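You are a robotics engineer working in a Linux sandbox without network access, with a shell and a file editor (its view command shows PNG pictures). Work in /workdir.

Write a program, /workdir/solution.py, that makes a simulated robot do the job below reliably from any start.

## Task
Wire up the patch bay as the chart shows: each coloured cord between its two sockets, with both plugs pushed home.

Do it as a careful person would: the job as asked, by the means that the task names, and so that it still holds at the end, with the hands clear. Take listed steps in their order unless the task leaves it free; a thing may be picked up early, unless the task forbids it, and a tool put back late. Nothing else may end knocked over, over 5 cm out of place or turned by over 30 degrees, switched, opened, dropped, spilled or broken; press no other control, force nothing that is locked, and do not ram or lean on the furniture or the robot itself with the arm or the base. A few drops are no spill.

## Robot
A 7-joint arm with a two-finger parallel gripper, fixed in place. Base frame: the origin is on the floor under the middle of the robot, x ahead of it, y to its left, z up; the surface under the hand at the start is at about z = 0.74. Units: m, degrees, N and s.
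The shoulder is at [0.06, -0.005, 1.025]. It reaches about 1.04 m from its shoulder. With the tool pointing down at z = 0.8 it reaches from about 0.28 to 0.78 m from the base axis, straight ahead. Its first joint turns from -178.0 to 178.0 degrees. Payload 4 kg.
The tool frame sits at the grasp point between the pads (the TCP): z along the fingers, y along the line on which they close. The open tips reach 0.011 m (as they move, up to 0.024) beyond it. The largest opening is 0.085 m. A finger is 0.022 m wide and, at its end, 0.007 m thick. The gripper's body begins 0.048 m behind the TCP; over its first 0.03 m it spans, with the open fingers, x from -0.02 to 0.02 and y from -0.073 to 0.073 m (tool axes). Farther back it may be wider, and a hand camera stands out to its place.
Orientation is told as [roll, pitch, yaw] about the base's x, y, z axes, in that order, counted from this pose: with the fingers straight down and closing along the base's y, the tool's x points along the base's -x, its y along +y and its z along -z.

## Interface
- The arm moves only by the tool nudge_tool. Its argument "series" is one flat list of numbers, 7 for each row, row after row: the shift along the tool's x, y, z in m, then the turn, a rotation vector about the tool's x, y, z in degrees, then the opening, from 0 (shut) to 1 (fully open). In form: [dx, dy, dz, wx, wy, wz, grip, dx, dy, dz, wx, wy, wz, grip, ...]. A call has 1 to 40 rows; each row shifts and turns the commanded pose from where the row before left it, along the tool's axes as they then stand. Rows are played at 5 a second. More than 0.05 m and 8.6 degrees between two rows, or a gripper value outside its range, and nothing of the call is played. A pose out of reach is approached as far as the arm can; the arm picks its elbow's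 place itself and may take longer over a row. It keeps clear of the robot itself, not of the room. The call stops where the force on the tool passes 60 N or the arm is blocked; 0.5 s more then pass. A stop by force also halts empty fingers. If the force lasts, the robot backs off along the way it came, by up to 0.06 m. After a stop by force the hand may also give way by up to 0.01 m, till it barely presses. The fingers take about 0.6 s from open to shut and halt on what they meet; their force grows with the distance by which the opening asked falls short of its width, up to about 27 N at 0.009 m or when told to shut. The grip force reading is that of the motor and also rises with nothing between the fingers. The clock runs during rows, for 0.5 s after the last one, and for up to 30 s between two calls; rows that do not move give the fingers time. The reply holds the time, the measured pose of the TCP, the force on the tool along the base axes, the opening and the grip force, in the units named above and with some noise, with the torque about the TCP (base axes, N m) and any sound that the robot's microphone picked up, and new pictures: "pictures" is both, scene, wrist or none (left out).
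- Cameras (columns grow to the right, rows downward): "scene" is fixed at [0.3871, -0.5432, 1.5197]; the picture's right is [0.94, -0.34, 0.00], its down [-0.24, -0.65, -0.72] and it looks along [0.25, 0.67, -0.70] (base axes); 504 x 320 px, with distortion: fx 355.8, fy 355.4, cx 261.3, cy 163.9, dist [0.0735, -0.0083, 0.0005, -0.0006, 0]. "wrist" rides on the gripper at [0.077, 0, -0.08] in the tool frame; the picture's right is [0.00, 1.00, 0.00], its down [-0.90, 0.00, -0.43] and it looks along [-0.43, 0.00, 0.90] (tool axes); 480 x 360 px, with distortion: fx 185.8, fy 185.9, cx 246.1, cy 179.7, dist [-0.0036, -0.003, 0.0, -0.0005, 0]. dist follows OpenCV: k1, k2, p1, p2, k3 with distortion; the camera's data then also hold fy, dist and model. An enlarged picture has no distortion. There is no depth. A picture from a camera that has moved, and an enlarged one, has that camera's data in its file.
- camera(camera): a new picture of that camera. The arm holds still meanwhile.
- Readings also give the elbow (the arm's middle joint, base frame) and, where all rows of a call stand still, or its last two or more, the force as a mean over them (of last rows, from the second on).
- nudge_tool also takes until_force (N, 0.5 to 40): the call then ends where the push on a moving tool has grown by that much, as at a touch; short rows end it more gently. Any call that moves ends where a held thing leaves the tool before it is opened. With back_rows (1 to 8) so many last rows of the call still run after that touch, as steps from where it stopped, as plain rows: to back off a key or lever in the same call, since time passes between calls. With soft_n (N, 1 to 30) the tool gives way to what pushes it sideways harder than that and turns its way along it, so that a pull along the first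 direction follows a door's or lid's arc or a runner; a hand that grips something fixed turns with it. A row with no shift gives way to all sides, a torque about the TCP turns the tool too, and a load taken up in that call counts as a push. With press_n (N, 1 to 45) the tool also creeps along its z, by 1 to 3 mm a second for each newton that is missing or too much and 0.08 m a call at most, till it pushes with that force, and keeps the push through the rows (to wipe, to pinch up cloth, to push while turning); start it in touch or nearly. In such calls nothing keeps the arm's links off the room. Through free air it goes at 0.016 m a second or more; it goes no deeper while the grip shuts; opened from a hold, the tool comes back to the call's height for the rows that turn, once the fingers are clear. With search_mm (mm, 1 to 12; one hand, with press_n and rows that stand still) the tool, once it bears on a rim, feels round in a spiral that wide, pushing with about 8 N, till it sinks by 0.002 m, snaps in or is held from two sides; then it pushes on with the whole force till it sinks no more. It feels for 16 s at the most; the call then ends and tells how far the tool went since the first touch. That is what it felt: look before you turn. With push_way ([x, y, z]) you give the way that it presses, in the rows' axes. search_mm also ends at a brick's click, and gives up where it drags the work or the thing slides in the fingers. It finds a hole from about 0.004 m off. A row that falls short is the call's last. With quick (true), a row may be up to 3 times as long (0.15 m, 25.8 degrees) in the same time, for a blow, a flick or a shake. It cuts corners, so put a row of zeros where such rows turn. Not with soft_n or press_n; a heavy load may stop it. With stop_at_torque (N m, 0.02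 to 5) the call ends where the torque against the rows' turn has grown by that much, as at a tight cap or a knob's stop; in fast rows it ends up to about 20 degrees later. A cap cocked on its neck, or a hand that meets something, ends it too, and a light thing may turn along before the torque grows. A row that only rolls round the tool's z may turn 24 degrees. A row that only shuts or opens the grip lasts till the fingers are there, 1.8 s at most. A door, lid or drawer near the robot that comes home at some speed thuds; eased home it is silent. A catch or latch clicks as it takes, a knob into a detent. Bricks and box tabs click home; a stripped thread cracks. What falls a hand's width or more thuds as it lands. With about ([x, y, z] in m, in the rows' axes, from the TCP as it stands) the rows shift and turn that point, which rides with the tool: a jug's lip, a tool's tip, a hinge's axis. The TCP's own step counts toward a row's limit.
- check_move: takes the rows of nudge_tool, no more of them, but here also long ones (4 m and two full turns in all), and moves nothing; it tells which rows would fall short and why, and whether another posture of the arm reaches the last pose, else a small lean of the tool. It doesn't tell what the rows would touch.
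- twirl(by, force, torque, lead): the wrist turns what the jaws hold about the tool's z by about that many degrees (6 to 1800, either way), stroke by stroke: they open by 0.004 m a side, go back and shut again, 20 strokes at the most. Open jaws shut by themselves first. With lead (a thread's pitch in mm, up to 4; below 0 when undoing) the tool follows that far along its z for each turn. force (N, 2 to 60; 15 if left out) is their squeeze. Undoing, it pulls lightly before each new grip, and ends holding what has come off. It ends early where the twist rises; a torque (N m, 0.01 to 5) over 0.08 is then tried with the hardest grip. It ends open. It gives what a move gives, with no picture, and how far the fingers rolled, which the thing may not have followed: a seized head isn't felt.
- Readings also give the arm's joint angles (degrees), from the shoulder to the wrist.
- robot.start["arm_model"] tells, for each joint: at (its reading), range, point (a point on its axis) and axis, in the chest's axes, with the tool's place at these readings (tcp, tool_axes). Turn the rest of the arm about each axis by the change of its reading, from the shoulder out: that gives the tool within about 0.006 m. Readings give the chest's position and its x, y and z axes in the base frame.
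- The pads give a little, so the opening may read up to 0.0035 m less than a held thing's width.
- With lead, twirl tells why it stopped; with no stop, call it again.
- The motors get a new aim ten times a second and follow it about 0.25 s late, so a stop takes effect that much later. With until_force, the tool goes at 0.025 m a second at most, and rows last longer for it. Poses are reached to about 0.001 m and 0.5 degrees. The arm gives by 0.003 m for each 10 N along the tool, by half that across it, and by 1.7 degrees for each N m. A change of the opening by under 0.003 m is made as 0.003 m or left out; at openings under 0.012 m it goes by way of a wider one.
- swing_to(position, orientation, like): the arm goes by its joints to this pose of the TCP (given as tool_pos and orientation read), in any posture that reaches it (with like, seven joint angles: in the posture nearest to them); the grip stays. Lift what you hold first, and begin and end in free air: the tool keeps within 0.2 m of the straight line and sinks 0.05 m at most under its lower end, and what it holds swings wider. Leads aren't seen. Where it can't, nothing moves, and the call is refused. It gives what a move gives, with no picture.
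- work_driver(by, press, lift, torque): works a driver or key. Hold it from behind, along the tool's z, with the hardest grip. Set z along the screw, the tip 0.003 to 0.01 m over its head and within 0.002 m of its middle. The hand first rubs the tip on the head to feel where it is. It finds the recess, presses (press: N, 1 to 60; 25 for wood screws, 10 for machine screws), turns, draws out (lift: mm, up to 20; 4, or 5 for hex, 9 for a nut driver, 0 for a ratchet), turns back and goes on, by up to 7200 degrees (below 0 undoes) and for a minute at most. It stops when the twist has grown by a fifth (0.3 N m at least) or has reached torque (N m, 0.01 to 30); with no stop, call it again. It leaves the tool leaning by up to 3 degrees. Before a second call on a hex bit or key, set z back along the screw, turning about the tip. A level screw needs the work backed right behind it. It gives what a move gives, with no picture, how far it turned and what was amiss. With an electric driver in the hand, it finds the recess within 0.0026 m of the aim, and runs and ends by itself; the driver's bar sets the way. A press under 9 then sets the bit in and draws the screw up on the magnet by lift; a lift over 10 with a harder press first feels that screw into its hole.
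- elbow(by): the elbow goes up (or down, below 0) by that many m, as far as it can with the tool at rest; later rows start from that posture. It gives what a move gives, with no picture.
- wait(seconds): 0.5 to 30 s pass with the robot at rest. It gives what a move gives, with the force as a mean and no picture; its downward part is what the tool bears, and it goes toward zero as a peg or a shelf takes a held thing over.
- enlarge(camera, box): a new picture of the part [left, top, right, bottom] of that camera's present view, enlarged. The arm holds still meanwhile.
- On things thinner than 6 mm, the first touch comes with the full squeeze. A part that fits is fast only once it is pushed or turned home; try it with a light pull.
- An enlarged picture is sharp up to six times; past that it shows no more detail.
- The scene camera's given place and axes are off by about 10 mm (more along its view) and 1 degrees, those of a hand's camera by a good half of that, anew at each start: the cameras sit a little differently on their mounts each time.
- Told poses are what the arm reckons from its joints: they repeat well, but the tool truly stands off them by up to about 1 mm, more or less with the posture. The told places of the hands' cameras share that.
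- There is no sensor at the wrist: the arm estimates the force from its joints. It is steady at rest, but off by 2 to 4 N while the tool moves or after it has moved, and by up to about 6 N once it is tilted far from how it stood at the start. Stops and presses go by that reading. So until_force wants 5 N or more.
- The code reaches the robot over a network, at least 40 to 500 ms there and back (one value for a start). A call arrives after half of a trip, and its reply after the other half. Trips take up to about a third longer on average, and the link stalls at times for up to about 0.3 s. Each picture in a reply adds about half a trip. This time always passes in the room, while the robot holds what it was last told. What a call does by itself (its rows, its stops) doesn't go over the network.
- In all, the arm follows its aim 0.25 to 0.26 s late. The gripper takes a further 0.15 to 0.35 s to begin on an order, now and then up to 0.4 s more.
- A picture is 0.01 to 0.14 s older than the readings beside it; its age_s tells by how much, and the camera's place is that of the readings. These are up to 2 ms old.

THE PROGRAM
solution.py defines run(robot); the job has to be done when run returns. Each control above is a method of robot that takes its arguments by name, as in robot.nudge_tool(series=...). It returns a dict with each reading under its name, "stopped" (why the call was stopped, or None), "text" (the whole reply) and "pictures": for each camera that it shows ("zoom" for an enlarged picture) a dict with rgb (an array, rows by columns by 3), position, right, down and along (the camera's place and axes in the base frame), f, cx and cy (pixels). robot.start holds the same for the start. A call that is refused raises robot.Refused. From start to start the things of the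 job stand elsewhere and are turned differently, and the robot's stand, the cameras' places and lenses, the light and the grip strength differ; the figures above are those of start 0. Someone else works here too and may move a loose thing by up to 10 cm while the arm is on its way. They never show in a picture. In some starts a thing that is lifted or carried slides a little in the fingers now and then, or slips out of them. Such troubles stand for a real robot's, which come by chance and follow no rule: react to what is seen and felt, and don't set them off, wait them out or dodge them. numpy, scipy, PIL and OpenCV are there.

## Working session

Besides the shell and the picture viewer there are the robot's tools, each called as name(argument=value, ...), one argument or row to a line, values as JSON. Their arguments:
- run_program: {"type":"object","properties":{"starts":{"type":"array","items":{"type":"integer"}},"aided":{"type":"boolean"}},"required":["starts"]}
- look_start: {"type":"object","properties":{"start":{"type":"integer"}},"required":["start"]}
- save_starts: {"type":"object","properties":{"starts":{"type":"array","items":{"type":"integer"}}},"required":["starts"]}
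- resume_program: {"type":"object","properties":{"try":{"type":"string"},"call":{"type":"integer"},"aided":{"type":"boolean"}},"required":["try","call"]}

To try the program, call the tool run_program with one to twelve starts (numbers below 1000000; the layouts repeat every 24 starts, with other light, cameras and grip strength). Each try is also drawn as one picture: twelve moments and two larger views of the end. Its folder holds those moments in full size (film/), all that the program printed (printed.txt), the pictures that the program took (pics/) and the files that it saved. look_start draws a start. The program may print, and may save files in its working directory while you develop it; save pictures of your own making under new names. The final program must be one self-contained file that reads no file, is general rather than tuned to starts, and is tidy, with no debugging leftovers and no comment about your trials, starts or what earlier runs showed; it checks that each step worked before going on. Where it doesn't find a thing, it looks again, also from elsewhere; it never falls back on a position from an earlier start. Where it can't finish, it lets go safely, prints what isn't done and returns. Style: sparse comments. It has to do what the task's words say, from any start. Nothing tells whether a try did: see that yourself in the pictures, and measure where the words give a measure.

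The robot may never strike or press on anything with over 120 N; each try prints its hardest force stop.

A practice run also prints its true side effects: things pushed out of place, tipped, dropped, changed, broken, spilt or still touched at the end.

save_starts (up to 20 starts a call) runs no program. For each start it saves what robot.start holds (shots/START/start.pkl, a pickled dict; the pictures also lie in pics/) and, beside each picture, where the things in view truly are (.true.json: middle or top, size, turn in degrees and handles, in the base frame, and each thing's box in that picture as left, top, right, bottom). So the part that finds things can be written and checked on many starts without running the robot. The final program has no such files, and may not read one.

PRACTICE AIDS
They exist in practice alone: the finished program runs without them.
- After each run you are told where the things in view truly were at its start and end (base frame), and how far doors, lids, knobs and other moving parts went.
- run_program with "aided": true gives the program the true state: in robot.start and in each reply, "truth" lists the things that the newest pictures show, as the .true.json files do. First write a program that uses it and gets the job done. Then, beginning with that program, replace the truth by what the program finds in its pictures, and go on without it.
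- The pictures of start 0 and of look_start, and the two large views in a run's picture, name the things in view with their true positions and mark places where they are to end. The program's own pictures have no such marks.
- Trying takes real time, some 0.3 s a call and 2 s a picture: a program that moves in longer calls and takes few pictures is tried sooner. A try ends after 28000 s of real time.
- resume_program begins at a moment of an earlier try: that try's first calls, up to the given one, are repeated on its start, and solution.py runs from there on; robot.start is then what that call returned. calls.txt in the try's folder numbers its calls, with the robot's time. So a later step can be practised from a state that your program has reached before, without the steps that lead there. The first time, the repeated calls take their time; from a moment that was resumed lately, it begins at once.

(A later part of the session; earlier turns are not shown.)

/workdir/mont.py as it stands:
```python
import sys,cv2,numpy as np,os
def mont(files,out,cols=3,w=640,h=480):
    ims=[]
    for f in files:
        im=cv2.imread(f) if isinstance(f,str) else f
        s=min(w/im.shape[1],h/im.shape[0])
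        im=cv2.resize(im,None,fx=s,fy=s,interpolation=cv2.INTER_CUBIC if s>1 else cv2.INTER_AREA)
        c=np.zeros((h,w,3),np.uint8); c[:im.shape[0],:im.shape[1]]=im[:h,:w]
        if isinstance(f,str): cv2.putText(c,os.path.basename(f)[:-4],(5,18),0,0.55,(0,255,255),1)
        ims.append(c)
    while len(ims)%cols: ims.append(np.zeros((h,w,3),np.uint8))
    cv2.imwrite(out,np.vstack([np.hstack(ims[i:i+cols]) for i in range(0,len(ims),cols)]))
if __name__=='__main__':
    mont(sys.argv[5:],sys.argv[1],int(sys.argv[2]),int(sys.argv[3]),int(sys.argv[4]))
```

```bash
cd /workdir && cat src/d_plan.py && cat src/dev.py
```

```text
# ---------------------------------------------------------------- grasps and paths

RELEASE = 0.021
Grasp = namedtuple('Grasp', 'cost p R opening held')
Plan = namedtuple('Plan', 'cost grasp way path')


def hand_boxes(opening):
    """The hand's half at positive y, as boxes (low corner, high corner) in the tool frame."""
    g = opening / 2
    return np.array([[(-PAD_HALF, g, PAD_START), (PAD_HALF, g + 0.007, PAD_END)],
                     [(-PAD_HALF, g, PAD_START), (PAD_HALF, g + 0.014, 0.010)],
                     [(-0.0135, g, -0.024), (0.0135, g + 0.024, -0.011)],
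                     [(-0.0195, g - 0.002, -0.048), (0.0195, g + 0.033, -0.022)],
                     [(-0.0195, -0.066, -0.078), (0.0195, 0.066, -0.046)],
                     [(-0.037, -0.038, -0.15), (0.037, 0.038, -0.068)],
                     [(-0.058, -0.015, -0.12), (-0.037, 0.015, -0.08)],
                     [(0.04, -0.017, -0.12), (0.088, 0.017, -0.082)],
                     [(0.088, -0.017, -0.12), (0.102, 0.017, -0.098)],
                     [(0.0, -0.048, -0.17), (0.075, 0.048, -0.138)],
                     [(-0.045, -0.045, -0.36), (0.045, 0.045, -0.15)]])


def box_distance(points, low, high):
    out = np.maximum(low - points, points - high)
    return np.linalg.norm(np.maximum(out, 0), axis=-1) + np.minimum(out.max(-1), 0)


def box_corners(boxes):
    picks = np.array(list(np.ndindex(2, 2, 2)))
    corners = boxes[:, picks, [0, 1, 2]].reshape(-1, 3)
    return np.concatenate([corners, corners * [1, -1, 1]])


def ball_gaps(p, R, opening, balls):
    boxes = hand_boxes(opening)
    points = (balls[:, :3] - p) @ R
    points[:, 1] = np.abs(points[:, 1])
    return box_distance(points[:, None], boxes[:, 0], boxes[:, 1]).min(1) - balls[:, 3]


def upright(held, closing):
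    """The tool's axes that point a held plug straight down, the fingers closing along a bearing."""
    t, y = unit(held.axis * [1, 0, 1]), heading(closing)
    return np.column_stack([-UP, y, np.cross(-UP, y)]) @ np.array([t, EY, np.cross(t, EY)])


def holding(held, centre, R):
    return centre - R @ held.centre, R


def pad_offset(tilt, depth):
    """Where the TCP stands, along and above a plug's axis, for pads that reach `depth` past it."""
    s, c = np.sin(np.radians(tilt)), np.cos(np.radians(tilt))
    above = PAD_END * c + PAD_HALF * abs(s) - depth
    along = np.linspace(-0.05, 0.05, 201)
    x, z = along * c - above * s, along * s + above * c
    covered = along[(np.abs(x) <= PAD_HALF) & (z >= PAD_START) & (z <= PAD_END)]
    return -covered.mean() - 0.0015, above


class Planner:
    """Knows what stands around the bay, and finds grasps and paths that keep clear of it."""

    def __init__(self, hand, bay):
        self.hand, self.arm, self.bay = hand, hand.arm, bay
        self.seated = {}
        self.chart = None
        self.failed = []

    def lane(self, y, z):
        """A point in front of the bay; z is measured from the table."""
        return self.bay.at(-0.165, y, z - BAY_HEIGHT)

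    def plug_in(self, place):
        return Plug(self.bay.socket(place) + TO_COLLAR * UP, -UP)

    def obstacles(self, others=(), without=None):
        x, y = BAY_HALF
        rim = [(side * x, v) for side in (1, -1) for v in np.linspace(-y, y, 33)]
        rim += [(u, side * y) for side in (1, -1) for u in np.linspace(-x, x, 13)]
        plugs = [self.plug_in(place) for place in self.seated if place != without] + list(others)
        return np.concatenate([[[*self.bay.at(u, v), 0.0] for u, v in rim]] + [plug.balls() for plug in plugs])

    def arches(self):
        """Rough places of the cords that rise from seated plugs."""
        tops = [(colour, self.bay.socket(place)) for place, colour in self.seated.items()]
        balls = [[*(top + 0.08 * UP), 0.025] for _, top in tops]
        balls += [[*((a + b) / 2 + 0.11 * UP), 0.05] for k, (one, a) in enumerate(tops) for other, b in tops[:k]
                  if one == other]
        return np.array(balls).reshape(-1, 4)

    def clearance(self, p, R, opening, balls, floor):
        corners = p + box_corners(hand_boxes(opening)) @ R.T
        gaps = [corners[:, 2].min() - floor + 0.003, ball_gaps(p, R, opening, balls).min(),
                box_distance(self.bay.local(corners), np.r_[-BAY_HALF, -0.1], np.r_[BAY_HALF, 0.0]).min()]
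        if self.chart:
            middle, axes = self.chart
            gaps.append(box_distance((corners - middle) @ axes, [-0.2, -0.22, -0.1], [0.2, 0.12, 0.003]).min())
        return min(gaps)

    def free_air(self, p):
        return self.lane(np.clip(self.bay.local(p)[1], -0.2, 0.1), 0.33)

    def ways(self, path, enough=1.2):
        found = list(self.arm.ways_from(self.hand.q, path))
        if not any(way.cost < enough for way in found):
            found += self.arm.fresh_ways(path, self.free_air(path[0][0]))
        return sorted(found, key=lambda way: way.cost)

    def reachable(self, path):
        return self.arm.postures([p for p, _ in path], [R for _, R in path])[1].max(1).min() > 3

    def floor_under(self, plug):
        floors = self.bay.floors(plug.centre)
        return floors[1] if underside(plug.centre, plug.axis) > floors[1] - 0.0045 else floors[0]

    def grasps(self, plug, others, tilts):
        """Clear grasps of a loose plug; a tilt leans the hand back over the plug's cord."""
        floor, balls = self.floor_under(plug), self.obstacles(others)
        gap = 0.0006 if floor == self.bay.table else 0.0013
        slope = abs(plug.axis[2])
        rolls = (0, 12, -12) if slope < 0.25 else (0, 20, -20, 40, -40) if slope < 0.75 else range(-150, 181, 30)
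        for skew, roll, (tilt, price) in product((0, 10, -10, 20, -20, 30, -30), rolls, tilts.items()):
            axis = turn(UP, skew) @ plug.axis
            above = np.cross(turn(axis, roll) @ unit(np.cross(axis, UP) + 1e-6 * EX), axis)
            s, c = np.sin(np.radians(tilt)), np.cos(np.radians(tilt))
            x, z = axis * c + above * s, axis * s - above * c
            opening = 0.027 + 0.0002 * abs(skew)
            R = np.column_stack([x, np.cross(z, x), z])
            pads = box_corners(hand_boxes(opening)[:1]) @ R[2]
            for depth in np.arange(0.011, 0.004, -0.0005):
                p = plug.centre + np.array(pad_offset(tilt, depth)) @ [axis, above]
                if p[2] + pads.min() >= floor + gap:
                    break
            else:
                continue
            cost = price + 0.025 * abs(skew) + 0.025 * abs(roll) * (1 - slope) + 300 * max(0, 0.0065 - depth)
            for flip in (R, R * [-1, -1, 1]):
                room = min(self.clearance(p + rise * UP, flip, opening, balls, floor) for rise in (0, 0.02, 0.04))
                if room > 0.001 and self.reachable([(p, flip)]):
                    again = sum(norm(p - old.p) < 0.02 and norm(log_rot(old.R.T @ flip)) < 0.25 for old in self.failed)
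                    yield Grasp(cost + 0.6 * ramp(room, 0.003, 0.001) + again, p, flip, opening,
                                Plug(plug.centre, axis).in_tool(p, flip))

    def approach(self, grasp):
        p, R = grasp.p, grasp.R
        return [self.arm.comfortable(np.array([*p[:2], HIGH]), R), (p + 0.07 * UP, R), (p + 0.035 * UP, R)]

    def choose(self, grasps, sequels):
        """The cheapest grasp after which the arm can also follow one of its sequels."""
        best, tried = None, 0
        for grasp in sorted(grasps, key=lambda grasp: grasp.cost):
            if tried > 40 or best and (grasp.cost > best.cost - 0.3 or tried > 10):
                break
            lifted = grasp.p + 0.04 * UP, grasp.R
            paths = sequels(grasp.held, *lifted)
            tried += bool(paths)
            for way in self.ways(self.approach(grasp), -1) if paths else []:
                q, room = self.arm.follow(way.end, [(grasp.p, grasp.R), lifted])
                spent = grasp.cost + way.cost + strain(room)
                cost, path = self.onward(q, paths, best.cost - spent if best else 20) if room > 3 else (0, None)
                if path:
                    best = Plan(spent + cost, grasp, way, path)
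        return best

    def onward(self, q, paths, limit=20):
        best = None
        for cost, path in paths:
            if cost >= limit:
                break
            room = self.arm.follow(q, path)[1]
            if room > 2 and cost + strain(room) < limit:
                limit, best = cost + strain(room), path
        return limit, best

    def shortlist(self, paths):
        return list(islice((item for item in sorted(paths, key=lambda item: item[0]) if self.reachable(item[1])), 10))

    def to_socket(self, place, twin, side, held, p, R):
        """Paths that turn a held plug upright and end with it home in a socket."""
        home, now = self.plug_in(place).centre, held.in_room(p, R)
        balls, arches = self.obstacles(without=place), self.arches()
        pitched = turn(np.cross(now.axis, -UP), angle(now.axis, -UP)) @ R
        over = home + (0.17 if len(self.seated) > 1 else 0.11) * UP
        start, column = self.bay.local(now.centre), self.bay.local(home)[1]
        gate = self.bay.at(min(start[0], -0.1), (start[1] + 2 * column) / 3, over[2] - self.bay.centre[2])
        if start[0] > -0.07:
            gate = np.array([*now.centre[:2], over[2]])
        points = [now.centre + (gate - now.centre) * [share, share, np.sqrt(share)] for share in np.arange(1, 7) / 6]
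        points = [self.tethered(point, twin) for point in points + [over]]
        anchor = self.bay.socket(twin) if twin else self.lane(column + side * 0.17, 0)
        paths = []
        for closing in range(0, 360, 15):
            end = upright(held, closing + self.bay.yaw)
            room = min(self.clearance(*holding(held, home + rise * UP, end), RELEASE, balls, self.bay.table)
                       for rise in (0, 0.015, 0.03))
            if room < 0.001:
                continue
            # The cord leaves the hand opposite its lean: best towards its other end, and away from the lane.
            out = unit(flat(end[:, 2]))
            cost = 2 * ramp(angle(out, flat(anchor - home)), 60, 140) + 0.3 * (1 - out @ self.bay.axes[:, 0])
            cost += 4 * np.maximum(-ball_gaps(*holding(held, home, end), RELEASE, arches), 0).sum()
            cost += ramp(room, 0.005, 0.001)
            short = wrap(bearing(end[:, 1]) - bearing(pitched[:, 1]))
            for yaw in (short, short - np.copysign(360, short)):
                if abs(yaw) < 230:
                    path = [holding(held, point, blend(R, end, yaw, min(1, (k + 1) / 6))) for k, point in enumerate(points)]
                    paths.append((cost + abs(yaw) / 200, path + [holding(held, home + rise * UP, end) for rise in (0.042, 0)]))
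        return self.shortlist(paths)

    def tethered(self, point, twin):
        """The point, lowered as far as a cord from a seated twin asks for."""
        if twin is None:
            return point
        top = self.plug_in(twin).centre
        return np.array([*point[:2], min(point[2], top[2] + np.sqrt(max(0.245 ** 2 - norm(flat(point - top)) ** 2, 0.06 ** 2)))])

    def laid(self, held, p, R, way):
        """The tool's axes that lay a held plug level along a bearing, the two ways round, and its height."""
        t, y = held.in_room(p, R).axis, R[:, 1]
        side = unit(flat(y))
        level = np.cross(side, UP) * np.sign(np.cross(side, UP) @ t)
        t_held = unit(held.axis * [1, 0, 1])
        flat_R = np.column_stack([level, side, np.cross(level, side)]) @ np.array([t_held, EY, np.cross(t_held, EY)])
        short = wrap(way - bearing(level))
        lowest = (box_corners(hand_boxes(2 * BARREL)) - held.centre) @ flat_R[2]
        return turn(UP, short) @ flat_R, (short, short - np.copysign(360, short)), max(BARREL, -lowest.min()) + 0.002

    def to_lane(self, place, side, held, p, R):
        """Paths that lift a whole cord and lay it out in front of a socket, trailing to one side."""
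        y, now = self.bay.local(self.bay.socket(place))[1], held.in_room(p, R)
        end, yaws, height = self.laid(held, p, R, self.bay.yaw - 90 * side)
        start = self.bay.local(now.centre)
        edge = self.bay.at(min(start[0], -0.15), start[1], 0.29)
        top = self.lane(y + side * 0.2, 0.42)
        paths = []
        for yaw in yaws:
            path = [holding(held, now.centre + 0.17 * UP + 0.2 * flat(edge - now.centre), R)]
            path += [holding(held, edge + (top - edge) * k / 5, blend(R, end, yaw, k / 5)) for k in range(6)]
            path = [holding(held, now.centre + 0.05 * UP, R)] + [self.arm.comfortable(*pose) for pose in path]
            path += [holding(held, self.lane(y - side * along, z), end) for along, z in
                     ((-0.14, 0.35), (-0.03, 0.25), (0.06, 0.13), (0.11, 0.05), (0.13, height + 0.01), (0.13, height))]
            paths.append((abs(yaw) / 250, path))
        return self.shortlist(item for item in paths if item[0] < 1.1)

    def beside(self, twin, wanted, held, p, R):
        """Paths that lay the free plug of a half-wired cord where it is easy to take."""
        y, now = self.bay.local(self.bay.socket(twin))[1], held.in_room(p, R)
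        start = self.bay.local(now.centre)
        balls, paths = self.obstacles(), []
        for side, way in ((-1, -90), (-1, -75), (1, 90), (1, 75)):
            end, yaws, height = self.laid(held, p, R, way + self.bay.yaw)
            goal = self.lane(y + side * (0.18 - 0.06 * twin[0]), height)
            rise = 0.05 if start[0] < -0.09 else 0.17
            first = self.tethered(np.array([*now.centre[:2], max(now.centre[2], self.bay.table + rise)]), twin)
            last = goal - 0.02 * heading(way) + 0.04 * UP
            for yaw in yaws:
                path = [holding(held, first + (last - first) * [k / 5, k / 5, (k / 5) ** 3], blend(R, end, yaw, k / 5))
                        for k in range(6)] + [holding(held, goal + 0.01 * UP, end), holding(held, goal, end)]
                if abs(yaw) < 230 and all(self.clearance(*pose, 0.015, balls, self.bay.table) > 0 for pose in path[1:]):
                    paths.append((abs(yaw) / 200 + 2 * norm(goal - first) + (90 - abs(way)) / 40 + (side != wanted), path))
        return self.shortlist(paths)

    def sideways(self, p, R, way):
        """A pose to one side, fingers first, that draws the hand out of a loop of cord."""
        balls = self.obstacles()
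        for reach, tilt in product((0.16, 0.12, 0.08), (30, 15, 0)):
            goal = p + reach * way, turn(np.cross(way, UP), tilt) @ R
            if self.clearance(*goal, RELEASE, balls, self.bay.table) > 0 and self.arm.follow(self.hand.q, [(p, R), goal])[1] > 0:
                return goal
        return p + 0.04 * way, R

    def stations(self, target, facing):
        """Pairs of poses from which the hand camera sees a target, the plainest first."""
        outward = unit(flat(target - self.arm.shoulder))
        options = []
        for lean, swerve, back in product((0, 18, 34), range(-135, 181, 45), (0.03, 0.09)):
            R = turn(np.cross(outward, UP), lean) @ turn(UP, facing + swerve - 180) @ DOWN
            p = eye_pose(target, 0.36, R, 16)
            p = p + R[:, 2] * min(0, (HIGH - p[2]) / R[2, 2])
            base = unit(flat(R[:, 1]))
            p = p - back * base * (base @ outward)
            poses = sorted([(p + side * 0.1 * base, R) for side in (1, -1)], key=lambda pose: norm(pose[0] - self.hand.p))
            options.append((lean / 25 + abs(swerve) / 150 + 4 * back, poses))
        return self.shortlist(options)

import pickle, time
LOG=open('log.txt','a') if __name__!='offline' else None
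def dlog(*a):
    if LOG is None: return
    print(*a,file=LOG,flush=True)
def context(s):
    j=s.__dict__.get('job')
    if j is not None and hasattr(j,'grey'): return dict(mount=j.hand.mount,bay=(j.bay.centre,j.bay.yaw),grey=j.grey,seated=dict(j.planner.seated),chart=j.planner.chart,hints=dict(j.hints))
class Spy:
    def __init__(s, robot):
        s._r=robot; s.start=robot.start; s.Refused=robot.Refused; s.n=0; s.log=[]; s.t0=time.time(); s.last=robot.start; s.tag=''
    def __getattr__(s, name):
        if name in('job','reply'): raise AttributeError(name)
        fn=getattr(s._r,name)
        def call(**kw):
            t=time.time()
            try: r=fn(**kw)
            except s.Refused as e:
                dlog('   REFUSED',name,e); raise
            s.n+=1
            if 'tool_pos' in r and name not in('camera','enlarge'):
                s.last=r
                extra=[l for l in r['text'].split('\n') if l.split(':')[0] not in ('clock','tool_pos','orientation','wrist_force','moment','gripper_width','finger_force','joint angles','elbow','chest position','chest axes','mean force') and not l.startswith('joints allow')]
                dlog('  #%d %s t=%.0f p=%s o=%s F=%s w=%.4f q=%s real %.0f/%.0f %s'%(s.n,name[:2],r['clock'],np.round(np.array(r['tool_pos'])*1000).astype(int).tolist(),np.round(r['orientation']).astype(int).tolist(),np.round(r['wrist_force']).astype(int).tolist(),r['gripper_width'],np.round(r['joint angles']).astype(int).tolist(),time.time()-t,time.time()-s.t0,' | '.join(extra).replace('the force on the tool changed by as much as was asked; the commanded pose now lies on the row\'s line, as far along as the tool got','TOUCH').replace('; the commanded pose is now the measured one','')[:260]))
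            if r.get('pictures'):
                pickle.dump(dict(n=s.n,tag=s.tag,kw=kw,pictures=r['pictures'],truth=r.get('truth'),ctx=context(s),state={k:v for k,v in s.last.items() if k not in('pictures','truth','arm_model')}),open('c%04d.pkl'%s.n,'wb'))
                dlog('  #%d %s picture %s'%(s.n,name,s.tag))
            s.reply=r
            return r
        return call
def scene_zoom(robot,P,half):
    v=View(robot.start['pictures']['scene']); u=v.project(np.array(P,float)); h=half*v.f[0]/v.depth(np.array(P,float))
    box=[max(0,u[0]-h*1.575),max(0,u[1]-h),min(504,u[0]+h*1.575),min(320,u[1]+h)]
    return robot.enlarge(camera='scene',box=[int(b) for b in box])

def true_plugs(truth,colour,like):
    out=[]
    for t in truth or []:
        if t['name']==colour+' jack plug':
            c=np.array(t['centre']); s,co=np.sin(np.radians(t['tilt'])),np.cos(np.radians(t['tilt']))
            ax=max((a*s*heading(t['yaw']+90)+b*co*UP for a in (1,-1) for b in (1,-1)),key=lambda v:v@like.axis)
            out.append(Plug(c-0.0135*ax,ax))
    return min(out,key=lambda q:norm(q.centre-like.centre)) if out else None
def show(plugs,bay):
    return ' '.join('%.2f%s%d/%d'%(p.score,(bay.local(p.centre)*1000+[0,0,45]).round().astype(int).tolist(),bearing(p.axis),np.degrees(np.arcsin(p.axis[2]))) for p in plugs)
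def compare(plugs,robot,colour):
    out=''
    for p in plugs:
        t=true_plugs(robot.reply.get('truth'),colour,p)
        if t: out+=' err %s %.0f (true slope %.0f)'%(((p.centre-t.centre)*1000).round(1).tolist(),angle(p.axis,t.axis),np.degrees(np.arcsin(t.axis[2])))
    return out
def note(hand,held,colour):
    robot=hand.robot; w=held.in_room(hand.p,hand.R); t=true_plugs(robot.reply.get('truth'),colour,w)
    f='c%04d.pkl'%robot.n; d=pickle.load(open(f,'rb')); d['held']=(held.centre,held.axis); pickle.dump(d,open(f,'wb'))
    if t:
        h=t.in_tool(hand.p,hand.R)
        dlog('  in hand: believed',(held.centre*1000).round(1),round(np.degrees(np.arctan2(held.axis[2],held.axis[0]))),'true',(h.centre*1000).round(1),round(np.degrees(np.arctan2(h.axis[2],h.axis[0]))),'tip err',((w.at(TO_TIP)-t.at(TO_TIP))*1000).round(1),'z',t.at(0.0135)[2].round(3))
def snap(hand,bay,tag):
    hand.robot.tag=tag; scene_zoom(hand.robot,bay.at(-0.06,0.0,0.05),0.2)
def state(j):
    dlog('STATE',j.hand.robot.n,repr(dict(mount=j.hand.mount.round(5).tolist(),bay=(j.bay.centre.round(5).tolist(),round(j.bay.yaw,3)),grey=j.grey.tolist(),seated=j.planner.seated,chart=[np.round(c,4).tolist() for c in j.planner.chart],hints={k:np.round(v,3).tolist() for k,v in j.hints.items()},touched=sorted(j.touched))))
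NCORDS=8
```

```bash
cd /workdir && cat src/e_job.py
```

```text
# ---------------------------------------------------------------- the job

STEEP = {60: 0.0, 53: 0.4, 46: 0.9}
ANY_TILT = {0: 0.0, 20: 0.2, -20: 0.2, 40: 0.4, -40: 0.4, 55: 0.6, -55: 0.6}
SURE = 0.55


class Job:
    def __init__(self, robot):
        self.hand = Hand(robot)
        self.arm = self.hand.arm
        self.hints, self.touched, self.held = {}, set(), None
        robot.job = self  #dev

    # ---- looking

    def place_hand(self, p, R):
        """Bring the empty hand to a pose high enough to be free."""
        free = np.array([0.42, np.clip(p[1], -0.1, 0.3), HIGH + 0.06])
        ways = list(self.arm.ways_from(self.hand.q, [(p, R)])) or list(self.arm.fresh_ways([(p, R)], free))
        return bool(ways) and self.hand.go(min(ways, key=lambda way: way.cost), rest=1)

    def find_bay(self):
        hand, level = self.hand, TABLE + BAY_HEIGHT
        hand.robot.tag = 'over'  #dev
        for x, y in ((0.52, 0.13), (0.5, -0.02), (0.48, 0.28), (0.42, 0.1), (0.5, -0.2)):
            pose = np.array([x, y, level + 0.295]), from_rpy([0, 0, -20])
            if abs(hand.q[2]) > 0.7 or self.arm.room(hand.q) < 15:
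                hand.swing(*pose, np.radians([0, 26, -27, 70, 11, 87, 135]))
            self.place_hand(*pose)
            for view in (hand.view(), hand.zoom(np.array([x + 0.08, y, level]), 0.2)):
                discs = bright_discs(view, level)
                bay = match_grid(view.on_level(discs, level), 11) if len(discs) else None
                if bay and self.measure_bay(bay):
                    return
        raise Trouble('the patch bay was not found')

    def measure_bay(self, bay):
        hand, views = self.hand, []
        hand.robot.tag = 'cal'  #dev
        for rpy, distance in (([0, 0, -15], 0.21), ([0, 5, -60], 0.23), ([-15, -8, -95], 0.24), ([18, -5, -50], 0.22),
                              ([-18, -10, -15], 0.2), ([0, -25, -20], 0.19)):
            R = from_rpy(rpy)
            hand.move([self.arm.comfortable(eye_pose(bay.centre, distance, R, 10), R)], rest=1)
            views.append(hand.view())
        mount, bay, good, miss = calibrate(views, bay)
        dlog('CAL', mount.round(4), bay.centre.round(4), round(bay.yaw, 2), good, round(miss, 2))
        if good < 4 or miss > 0.5:
            return False
        hand.mount, self.bay, self.planner, self.panel = mount, bay, Planner(hand, bay), Panel(views, bay)
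        table = np.array([bay.at(x, y, -BAY_HEIGHT) for x in np.arange(-0.2, -0.09, 0.01) for y in np.arange(-0.15, 0.15, 0.01)])
        pixels = [view.sample(view.rgb.astype(float), uv[view.shows(uv)]) for view in views[:2] for uv in [view.project(table)]]
        self.grey = np.median(np.concatenate(pixels), 0)
        return True

    def track_bay(self, slack):
        """Check in a new picture that the bay has stayed in its place; tells whether it was seen."""
        self.hand.robot.tag = 'bay'  #dev
        score, bay = self.panel.find(self.hand.view(), self.bay)
        moved = np.linalg.norm(bay.discs() - self.bay.discs(), axis=1).max()
        dlog('bay', round(score, 2), (self.bay.local(bay.centre) * 1000).round(1)[:2], round(bay.yaw - self.bay.yaw, 1))
        if score > 0.35 and moved > slack:
            dlog('BAY MOVED')
            self.bay = self.planner.bay = bay
        return score > 0.35

    def read_chart(self):
        """Read the chart until two pictures agree; they also tell where it stands."""
        hand, readings = self.hand, []
        hand.robot.tag = 'chart'  #dev
        target = self.bay.at(0.32, 0, 0.12)
        for y, pitch in ((0.05, -58), (-0.08, -58), (0.12, -64), (-0.02, -52), (-0.15, -62), (0.18, -56), (0.0, -66)):
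            R = from_rpy([0, pitch, -12])
            self.place_hand(self.bay.at(-0.02, y, 0.25), R)
            view = hand.zoom(target, 0.22)
            dots = chart_dots(view, self.grey, target)
            reading = read_dots(view, dots)
            dlog('chart', reading and reading[0])
            if reading is None or len(set(reading[0][:8])) < 8:
                continue
            names, rays = reading
            for other, origin, other_rays in readings:
                if other == names:
                    points = np.array([crossing(view.origin, u, origin, v)[0] for u, v in zip(rays, other_rays)])
                    along, up = unit(points[0] + points[8] - points[7] - points[15]), points[8:].mean(0) - points[:8].mean(0)
                    normal = unit(np.cross(up, along))
                    self.planner.chart = points.mean(0), np.column_stack([-along, np.cross(along, normal), normal])
                    dlog('chart at', self.bay.local(points.mean(0)).round(3), self.planner.chart[1].round(2).tolist())
                    return {name: ((0, names.index(name)), (1, column)) for column, name in enumerate(names[8:])}
            readings.append((names, view.origin, rays))
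        raise Trouble('the chart could not be read')

    def stand_over(self, target, facing):
        """Go to the first of two places to look from; returns the second."""
        options = [(cost + way.cost, way) for cost, poses in self.planner.stations(target, facing)[:5]
                   for way in self.planner.ways(poses)[:1]]
        if not options:
            return None
        way = min(options, key=lambda option: option[0])[1]
        self.hand.go(way._replace(poses=way.poses[:-1]), rest=1)
        return way.poses[-1]

    def plugs_in(self, views, colour, near):
        seated = [self.planner.plug_in(place).centre for place, own in self.planner.seated.items() if own == colour]
        eye = views[0].origin

        def allowed(point):
            x, y, z = self.bay.local(point)
            return -0.36 < x < 0.33 and abs(y) < 0.6 and (z < -0.01 or abs(x) < 0.18 and abs(y) < 0.28) and \
                all(norm(np.cross(other - eye, unit(point - eye))) > 0.016 for other in seated)

        return find_plugs([Sight(view, self.grey, colour, near) for view in views], self.bay, allowed)

    def survey(self):
        self.hand.robot.tag = 'survey'  #dev
        best = {}
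        for side in (-1, 1):
            target = self.bay.at(0.06, side * 0.27, -0.03)
            self.stand_over(target, 225)
            view = self.hand.zoom(target, 0.17)
            for colour in COLOURS:
                found = [plug for plug in self.plugs_in([view], colour, target) if not self.bay.covers(plug.centre)]
                score = sum(plug.score for plug in found[:2])
                if score > best.get(colour, 0):
                    best[colour], self.hints[colour] = score, np.mean([plug.centre for plug in found[:2]], 0)
        dlog('hints', {c: (self.bay.local(h).round(3).tolist(), round(best[c], 2)) for c, h in self.hints.items()})

    def examine(self, colour, target, facing, wide):
        """Loose plugs of a colour near a target, from two pictures; a wide look first finds them."""
        hand = self.hand
        second = self.stand_over(target, facing)
        if second is None:
            return []
        if wide:
            hand.robot.tag = 'wide ' + colour  #dev
            found = self.plugs_in([hand.zoom(target, 0.22)], colour, target)
            dlog('wide', show(found[:3], self.bay))
            if not found or found[0].score < 0.35:
                return []
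            if norm(flat(found[0].centre - target)) > 0.13:
                return self.examine(colour, found[0].centre, facing, False)
            target = found[0].centre
        hand.robot.tag = 'pair ' + colour  #dev
        first = hand.zoom(target, 0.085)
        hand.move([second], rest=1)
        found = self.plugs_in([first, hand.zoom(target, 0.085)], colour, target)
        dlog('pair', show(found[:3], self.bay), compare(found[:1], hand.robot, colour))
        return [plug for plug in found[:2] if plug.score > SURE]

    def locate(self, colour, facing, wide):
        spots = [self.bay.at(x, y, -0.035) for x, y in
                 ((-0.16, 0), (-0.16, -0.28), (-0.16, 0.28), (0.05, 0.28), (0.05, -0.28), (0, 0), (0.15, 0))]
        hint = self.hints.get(colour, spots[0])
        looks = [(hint, facing, wide), (hint, facing + 70, True)]
        looks += [(spot, facing, True) for spot in sorted(spots, key=lambda spot: norm(spot - hint))]
        for target, way, wide in looks:
            found = self.examine(colour, target, way, wide)
            if found:
                self.hints[colour] = found[0].centre
                return found
        raise Trouble('no loose %s plug was found' % colour)

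    def inspect(self):
        """Look at the wired sockets from three sides: how well each plug shows, and how proud it stands."""
        views = []
        for yaw in (-40, 0, 35):
            R = from_rpy([0, -18, self.bay.yaw + yaw])
            self.place_hand(*self.arm.comfortable(eye_pose(self.bay.centre, 0.4, R, 14), R))
            self.track_bay(0.004)
            self.hand.robot.tag = 'final'  #dev
            views.append(self.hand.zoom(self.bay.centre + 0.02 * UP, 0.125))
        sights = {colour: [Sight(view, self.grey, colour, self.bay.centre) for view in views]
                  for colour in set(self.planner.seated.values())}
        return {place: standing(sights[colour], self.planner.plug_in(place)) for place, colour in self.planner.seated.items()}

    # ---- handling

    def withdraw(self):
        """Lift the empty hand clear; a cord that has caught on it is shed sideways."""
        hand, caught = self.hand, None
        for attempt in range(7):
            p, R = hand.aim
            path = [(p + 0.06 * UP, R)] * int(p[2] < CLEAR - 0.08) + [self.arm.comfortable(np.array([*p[:2], CLEAR]), R)]
            if p[2] > CLEAR - 0.005 or hand.feel(path):
                return
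            dlog('HOOKED', attempt)
            snap(hand, self.bay, 'scene hooked')  #dev
            p, R = caught = caught or (hand.p - 0.015 * UP, hand.R)
            across = unit(flat(R[:, 1])) * -np.sign(R[0, 1])
            way = (across, -across, -unit(flat(R[:, 0])))[attempt % 3]
            hand.feel([caught, self.planner.sideways(p, R, turn(UP, 35 * (attempt // 3)) @ way)], 7 + attempt // 3 * 3)
        raise Trouble('a cord is caught on the hand')

    def take(self, colour, plan):
        """Close the fingers on a plug."""
        hand, (_, p, R, opening, held) = self.hand, plan.grasp
        plug = held.in_room(p, R)
        self.planner.failed.append(plan.grasp)
        hand.opening = opening
        if self.planner.seated and norm(flat(p - self.bay.centre)) < 0.25 and self.bay.local(p)[0] > -0.09:
            there = hand.go(plan.way._replace(poses=plan.way.poses[:-2])) and hand.feel(plan.way.poses[-2:], 10)
        else:
            there = hand.go(plan.way, rest=1)
        if not there:
            raise Trouble('the way to the plug was blocked')
        hand.sync()
        hand.robot.tag = 'above ' + colour  #dev
        seen = fit_plug([Sight(hand.zoom(plug.centre, 0.045), self.grey, colour, plug.centre)], plug, self.bay, False)
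        dlog('above', show([seen], self.bay), ((seen.centre - plug.centre) * 1000).round(1), compare([seen], hand.robot, colour))
        if seen.score < 0.3:
            raise Trouble('the plug has moved')
        p = p + seen.centre - plug.centre
        if not hand.feel([(p + 0.022 * UP, R), (p, R)], 8, 0.025) and hand.p[2] - p[2] > 0.004:
            if plug.centre[2] > self.bay.table + MAT_HEIGHT or hand.p[2] - p[2] > 0.015 or colour in self.touched:
                raise Trouble('the fingers met something beside the plug')
            seen.centre += MAT_HEIGHT * UP
            hand.move([(p + MAT_HEIGHT * UP, R)])
        self.touched.add(colour)
        hand.grip(0)
        if not 0.012 < hand.width < 0.0165:
            raise Trouble('the fingers closed to %.4f m' % hand.width)
        held = Plug(seen.centre, plug.axis).in_tool(hand.p, hand.R)
        self.held = Plug(held.centre * [1, 0, 1], held.axis * [1, 0, 1])
        self.planner.failed.pop()

    def carry(self, colour, path, careful):
        hand = self.hand
        done = hand.feel(path, 10) if careful else hand.move(path, speed=0.17)
        self.hints[colour] = np.array([*self.held.in_room(hand.p, hand.R).centre[:2], self.bay.table + BARREL])
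        if hand.width < 0.011:
            self.held = None
            raise Trouble('the plug slipped out of the fingers')
        if not done:
            raise Trouble('the way was blocked')

    def route(self, sequels):
        path = self.planner.onward(self.hand.q, sequels(self.held, *self.hand.aim))[1]
        if path is None:
            raise Trouble('the arm cannot go on from this grasp')
        return path

    def let_go(self, opening):
        self.hand.grip(opening)
        self.held = None

    def lay(self, colour, sequels, careful):
        path = self.route(sequels)
        self.carry(colour, path[:-5], careful)
        self.carry(colour, path[-5:-1], False)
        self.hand.move(path[-1:], speed=0.025, until_force=7)
        self.let_go(0.028)
        self.withdraw()

    def insert(self, colour, place, sequels, careful):
        hand = self.hand
        path = self.route(sequels)
        self.carry(colour, path[:-2], careful)
        self.track_bay(0.003)
        home, R = holding(self.held, self.planner.plug_in(place).centre, path[-1][1])
        dlog('lean', round(bearing(-R[:, 2])), round(angle(R[:, 2], -UP)))
        hand.sync()
        self.carry(colour, [(np.array([*home[:2], hand.p[2]]), R), (home + 0.042 * UP, R)], True)
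        hand.robot.tag = 'hover ' + colour  #dev
        hand.zoom(self.held.in_room(hand.p, hand.R).at(0.02), 0.05)
        note(hand, self.held, colour)  #dev
        snap(hand, self.bay, 'scene hover')  #dev
        self.enter(home, R)
        self.push_home(colour, place, home, R)

    def enter(self, home, R):
        """Bring the plug's tip into the socket, feeling round for it if it lands on the rim."""
        hand = self.hand
        hand.heard = ''
        for aside in (0, 0.006, -0.006):
            goal = home + aside * unit(flat(R[:, 2]))
            hand.sync()
            hand.move([(goal + 0.04 * UP, R), (goal + 0.014 * UP, R)], speed=0.02, until_force=7)
            if hand.p[2] - home[2] < 0.023:
                return
            touch = hand.p
            hand.press_down(20, 20, search_mm=5)
            held_fast = not hand.stopped and norm(flat(hand.p - touch)) < 0.0025
            if 'snap' in hand.heard or hand.p[2] - home[2] < 0.023 or held_fast:
                return
            hand.move([(hand.p + 0.01 * UP, R)])
        raise Trouble('the plug did not enter its socket')

    def push_home(self, colour, place, home, R):
        hand, seat = self.hand, self.planner.plug_in(place)
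        for force in (25, 45, 45, 45):
            if 'snap' not in hand.heard:
                hand.press_down(force, 10)
            dlog('pushed', force, ((hand.p - home) * 1000).round(1), hand.heard)
            if 'snap' in hand.heard:
                break
            if force == 45:
                short = hand.p[2] - home[2]
                hand.grip(RELEASE)
                hand.robot.tag = 'pushed ' + colour  #dev
                score, proud = standing([Sight(hand.zoom(seat.centre, 0.045), self.grey, colour, seat.centre)], seat)
                dlog('standing', round(score, 2), round(proud, 4))
                proud = proud if score > 0.45 else short
                if proud < 0.004:
                    break
                hand.move([(home + proud * UP, R)])
                hand.grip(0)
        self.let_go(RELEASE)
        self.planner.seated[place] = colour
        hand.feel([(hand.p - 0.045 * R[:, 2], R)])
        self.withdraw()

    def recover(self, colour, put_down):
        """After trouble: lay down what is held, and get the hand clear."""
        hand = self.hand
        if self.held and hand.width > 0.011:
            try:
                hand.feel([(hand.p + 0.02 * UP, hand.R)])
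                return self.lay(colour, put_down, True)
            except Trouble:
                hand.feel([(np.array([*hand.p[:2], self.bay.table + 0.02]), hand.R)])
        self.let_go(0.028)
        self.withdraw()

    # ---- the cords

    def plan(self, plugs, tilts, sequels):
        grasps = [grasp for plug in plugs
                  for grasp in self.planner.grasps(plug, [other for other in plugs if other is not plug], tilts)]
        plan = self.planner.choose(grasps, sequels)
        dlog('plan', len(grasps), plan and (round(float(plan.cost), 2), round(float(plan.grasp.cost), 2), plan.grasp.held.centre.round(4).tolist(), plan.grasp.held.axis.round(2).tolist(), plan.way.swing is not None))
        return plan

    def pick(self, colour, plan):
        self.take(colour, plan)
        p, R = self.hand.aim
        self.carry(colour, [(p + 0.04 * UP, R)], True)
        self.hand.robot.tag = 'held ' + colour  #dev
        self.hand.zoom(self.held.in_room(self.hand.p, self.hand.R).at(0.014), 0.045)  #dev
        note(self.hand, self.held, colour)  #dev

    def wire(self, colour, places):
        """Lay a cord out in front of the bay, then plug in one end after the other."""
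        planner, laid, troubles = self.planner, False, 0
        side = 1 if places[1][1] < places[0][1] else -1
        for _ in range(16):
            todo = [place for place in places if place not in planner.seated]
            if not todo or troubles > 5:
                return
            place, twin = todo[0], next((other for other in places if other not in todo), None)
            to_socket = partial(planner.to_socket, place, twin, side)
            put_down = partial(planner.beside, twin, side) if twin else partial(planner.to_lane, place, side)
            dlog('==', colour, place, 'twin', twin, 'laid', laid)
            state(self)  #dev
            try:
                fresh = colour not in self.touched
                plugs = self.locate(colour, 90 * side if twin else -90 * side, not (fresh or laid))
                if not fresh:
                    self.track_bay(0.006)
                plan = self.plan(plugs[:1], STEEP, to_socket) if twin or laid else None
                if plan and (laid or plan.cost < 5):
                    laid = False
                    self.pick(colour, plan)
                    self.insert(colour, place, to_socket, bool(twin))
                    self.hints[colour] = planner.lane(self.bay.local(self.bay.socket(place))[1] + side * 0.17, BARREL)
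                    snap(self.hand, self.bay, 'scene in')  #dev
                    continue
                laid = False
                plan = self.plan(plugs[:1] if twin else plugs, ANY_TILT, put_down)
                if plan is None:
                    raise Trouble('there is no clear grasp')
                self.pick(colour, plan)
                self.lay(colour, put_down, not fresh)
                laid = True
                snap(self.hand, self.bay, 'scene laid')  #dev
            except Trouble as trouble:
                dlog('TROUBLE', trouble)
                print(colour, trouble)  #dev
                snap(self.hand, self.bay, 'scene trouble')  #dev
                troubles += 1
                self.recover(colour, put_down)

    def run(self):
        self.find_bay()
        chart = self.read_chart()
        self.survey()
        for colour, places in list(chart.items())[:NCORDS]:
            self.wire(colour, places)
        seen = self.inspect()
        dlog('FINAL', {place: (round(a, 2), round(b * 1000, 1)) for place, (a, b) in seen.items()})
        print(len(seen), 'seated; least score %.2f, most proud %.1f' % (min(a for a, b in seen.values()), 1000 * max(b for a, b in seen.values())))
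        snap(self.hand, self.bay, 'scene end')  #dev


def run(robot):
    robot = Spy(robot)  #dev
    Job(robot).run()
```

```bash
cd /workdir && cat off.py t_plan.py t_held.py t_cal.py src/x_hook.py; ls runs
```

```text
import sys,pickle,os,glob,json,time
os.chdir('/workdir')
import numpy as np,cv2
def lib(*parts):
    g={'__name__':'offline'}
    for p in parts: exec(compile(open(f'src/{p}.py').read(),f'src/{p}.py','exec'),g)
    return g
from sheet import load
from mont import mont
from off import *
L=lib('a_core','b_bay','c_sight','d_plan','dev','e_job'); globals().update(L)
class R0: start=pickle.load(open('shots/0/start.pkl','rb'))
def desc(pl):
    if not pl: return None
    g=pl.grasp; return 'cost %.2f g %.2f tilt %d camdir %d zdir %s swing %s end lean %d'%(pl.cost,g.cost,np.degrees(np.arctan2(g.held.axis[2],abs(g.held.axis[0]))),bearing(g.R[:,0]),g.R[:,2].round(2),pl.way.swing is not None,bearing(-pl.path[-1][1][:,2]))
chart=dict(red=(2,0),blue=(0,1),green=(4,2),yellow=(5,3),white=(3,4),orange=(1,5),purple=(7,6),pink=(6,7))
if 1:
  for bx,by in ((0.578,0.236),(0.633,0.03),(0.633,0.2),(0.57,0.03)):
    h=Hand(R0); bay=Bay([bx,by,0.785],0); P=Planner(h,bay); print(bx,by)
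    for c,(n,f) in chart.items():
        left='green red white purple'.split(); right='orange blue pink yellow'.split()
        side=1 if c in left else -1; i=(left if side>0 else right).index(c)
        plugs=[Plug([bx-0.056+0.074*i+0.034*k,by+side*0.253,0.7563],[0,-side,0]) for k in (0,1)]
        def go(name,plugs,tilts,seq,facing):
            t0=time.time()
            st=P.stations(plugs[0].centre,facing)
            opts=[(cost+way.cost,way) for cost,poses in st[:5] for way in P.ways(poses)[:1]]
            if opts: w=min(opts,key=lambda o:o[0])[1]; h.q=w.end; h.p,h.R=w.poses[-1]
            t1=time.time()
            G=[g for p in plugs for g in P.grasps(p,[o for o in plugs if o is not p],tilts)]; t2=time.time()
            pl=P.choose(G,seq); print('  ',c,name,'look',opts and 'S'*(w.swing is not None),len(G),desc(pl),'%.1f %.1f %.1f'%(t1-t0,t2-t1,time.time()-t2))
            if pl:
                e=pl.path[-1]; h.q=h.arm.follow(pl.way.end,[(pl.grasp.p,pl.grasp.R)]+pl.path+[h.arm.comfortable(np.array([*e[0][:2],HIGH]),e[1])])[0]; h.p,h.R=h.arm.forward(h.q)[:2]
        sd=1 if f<n else -1
        go('fetch',plugs,ANY_TILT,partial(P.to_lane,(0,n),sd),-90*sd)
        y=bay.local(bay.socket((0,n)))[1]
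        go('A',[Plug(P.lane(y-sd*0.13,BARREL),-sd*EY)],STEEP,partial(P.to_socket,(0,n),None,sd),-90*sd); P.seated[(0,n)]=c
        go('B',[Plug(P.lane(y+sd*0.18,BARREL)+0.04*EX,sd*EY)],STEEP,partial(P.to_socket,(1,f),(0,n),sd),90*sd); P.seated[(1,f)]=c
    if len(sys.argv)<2: break
from off import *
g=lib('a_core','b_bay','c_sight','c2_held','d_plan','dev'); globals().update({k:v for k,v in g.items() if k[0]!='_'})
def cases(runs):
    out=[]
    for run in runs:
        ds=[d for d in load(run,'^(held|hover|high)',cam='wrist') if 'held' in d]
        for d in ds:
            h=Plug(*d['held']); ang=np.degrees(np.arctan2(h.axis[2],h.axis[0]))
            if not 40<ang<80: continue
            s=d['state']; p,R=np.array(s['tool_pos']),from_rpy(s['orientation'])
            colour=d['tag'].split()[1]
            nxt=[e for e in ds if e['n']>=d['n'] and e['tag'].startswith('hover')][:1]
            t=None
            if nxt and nxt[0]['n']-d['n']<16 and nxt[0]['tag'].split()[1]==colour:
                e=nxt[0]; s=e['state']; p2,R2=np.array(s['tool_pos']),from_rpy(s['orientation'])
                t=true_plugs(e['truth'],colour,Plug(*e['held']).in_room(p2,R2)); t=t and t.in_tool(p2,R2)
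            out.append((run,d['n'],d['tag'],View(d['pictures']['zoom'],d['ctx']['mount']),p,R,h,t))
    return out
def rel(q,h):
    perp=np.cross(EY,h.axis); d=q.centre-h.centre
    return np.array([d@h.axis*1000,d@perp*1000,d[1]*1000,np.degrees(np.arcsin(q.axis@perp)),(q.at(TO_TIP)-h.at(TO_TIP))@perp*1000])
def draw(view,w,label):
    im=cv2.resize(view.rgb[:,:,::-1],None,fx=2,fy=2,interpolation=cv2.INTER_CUBIC)
    across=unit(np.cross(w.axis,w.centre-view.origin)); fr=np.array([w.axis,across,np.cross(w.axis,across)])
    for u,v in view.project(w.centre+g['EDGES']@fr).reshape(-1,2): cv2.circle(im,(int(round(2*u+.5)),int(round(2*v+.5))),1,(0,255,255),-1)
    im=im[:712,400:590].copy(); cv2.putText(im,label,(2,14),0,0.45,(0,255,255),1); return im
if __name__=='__main__':
    ims=[]; E=[]
    for run,n,tag,view,p,R,h,t in cases(sys.argv[1].split(',')):
        if len(sys.argv)>2 and not tag.startswith(sys.argv[2]): continue
        t0=time.time(); w=fit_held(view,h.in_room(p,R),R[:,1]); q=w.in_tool(p,R)
        print(run,n,tag.ljust(13),'%.2f'%w.score,'fit',rel(q,h).round(1),'true',t and rel(t,h).round(1),'%.1fs'%(time.time()-t0))
        if t: E.append(rel(q,h)-rel(t,h))
        ims.append(draw(view,w,'%d %.2f'%(n,w.score)))
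    E=np.array(E); print('median',np.median(E,0).round(2),'mad',(1.48*np.median(abs(E-np.median(E,0)),0)).round(2),'max',abs(E).max(0).round(1))
    ims=ims[:20]
    while len(ims)%10: ims.append(ims[0]*0)
    cv2.imwrite('v/a.png',np.vstack([np.hstack(ims[i:i+10]) for i in range(0,len(ims),10)]))
from off import *
g=lib('a_core','b_bay','c_sight','d_plan','dev'); globals().update({k:v for k,v in g.items() if k[0]!='_'})
np.set_printoptions(suppress=True,linewidth=200)
for run in sys.argv[1].split(','):
    ds=load(run,'^(cal|over|bay)',0,int(sys.argv[2])); ctx=[d['ctx'] for d in ds if d['ctx']][0]; bay=Bay(*ctx['bay'])
    views=[(d,View(list(d['pictures'].values())[-1],ctx['mount'])) for d in ds]
    pairs=[pair_discs(v,bright_discs(v,bay.centre[2]),bay,0.008) for d,v in views]
    keep=[i for i,p in enumerate(pairs) if len(p[0])>=8]; views=[views[i] for i in keep]; pairs=[pairs[i] for i in keep]
    base=[(v.f.copy(),v.c.copy()) for d,v in views]
    def misses(x,use,split=False):
        model=Bay(x[6:9],x[9]).discs(); out=[x[:3]/0.05,x[3:6]/0.1,x[10:]*10]
        for i in use:
            v=views[i][1]; v.correct(x[:6])
            if len(x)>10: v.f=base[i][0]*(1+x[10]); 
            else: v.f=base[i][0]
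            out.append(((v.project(model[pairs[i][0]])-pairs[i][1])*185.8/v.f[0]).ravel())
        return out[3:] if split else np.concatenate(out)
    cal=[i for i,(d,v) in enumerate(views) if d['tag']=='cal']; al=range(len(views))
    print(run,[(d['n'],d['tag'],len(p[0]),round(float(v.depth(bay.centre)),2),int(d['state']['orientation'][2])) for (d,v),p in zip(views,pairs)])
    for name,use,n in (('cal',cal,0),('cal+f',cal,1),('all',al,0),('all+f',al,1)):
        x=least_squares(misses,np.r_[ctx['mount'],bay.centre,bay.yaw,np.zeros(n)],args=(use,),loss='soft_l1',f_scale=0.4,x_scale='jac').x
        print('  ',name.ljust(6),(x[:9]*1000).round(1),x[9:].round(3),[round(float(np.median(abs(m))),2) for m in misses(x,al,True)])

def run(robot):
    robot = Spy(robot)
    if 'wrist' not in robot.start.get('pictures', {}):
        robot.start = {**robot.start, 'pictures': {**robot.camera(camera='wrist')['pictures'], **robot.camera(camera='scene')['pictures']}}
    hand = Hand(robot); hand.opening = 0.021
    def tell(tag):
        r = hand.reply
        print(tag, r['tool_pos'], r['orientation'], 'F', r['wrist_force'], 'M', r['moment'], r['gripper_width'], bool(r['stopped']))
        robot.tag = tag; scene_zoom(robot, [0.55, 0.33, 0.88], 0.15)
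    p, R = hand.aim
    hand.move([(p - 0.05 * R[:, 2], R)], speed=0.025, until_force=6); tell('back')
    hand.grip(0.006)
    hand.move([(np.array([*hand.aim[0][:2], 0.98]), R)], speed=0.025, until_force=7); tell('up closed')
    if hand.p[2] < 0.97:
        hand.move([(hand.aim[0] - 0.015 * UP, R)], speed=0.05)
        p = hand.aim[0]
        hand.move([(p + [-0.16, 0, 0.0], R)], speed=0.025, until_force=7); tell('near')
        hand.move([(np.array([*hand.aim[0][:2], 0.98]), R)], speed=0.025, until_force=7); tell('up')
003_start0
004_start0
005_start0
006_start0
006_start14
006_start19
006_start23
006_start4
006_start9
007_start0
007_start14
007_start23
007_start9
008_start0
008_start14
008_start23
008_start4
009_start0
010_start0
011_start0
012_start0
012_start19
012_start23
012_start4
```

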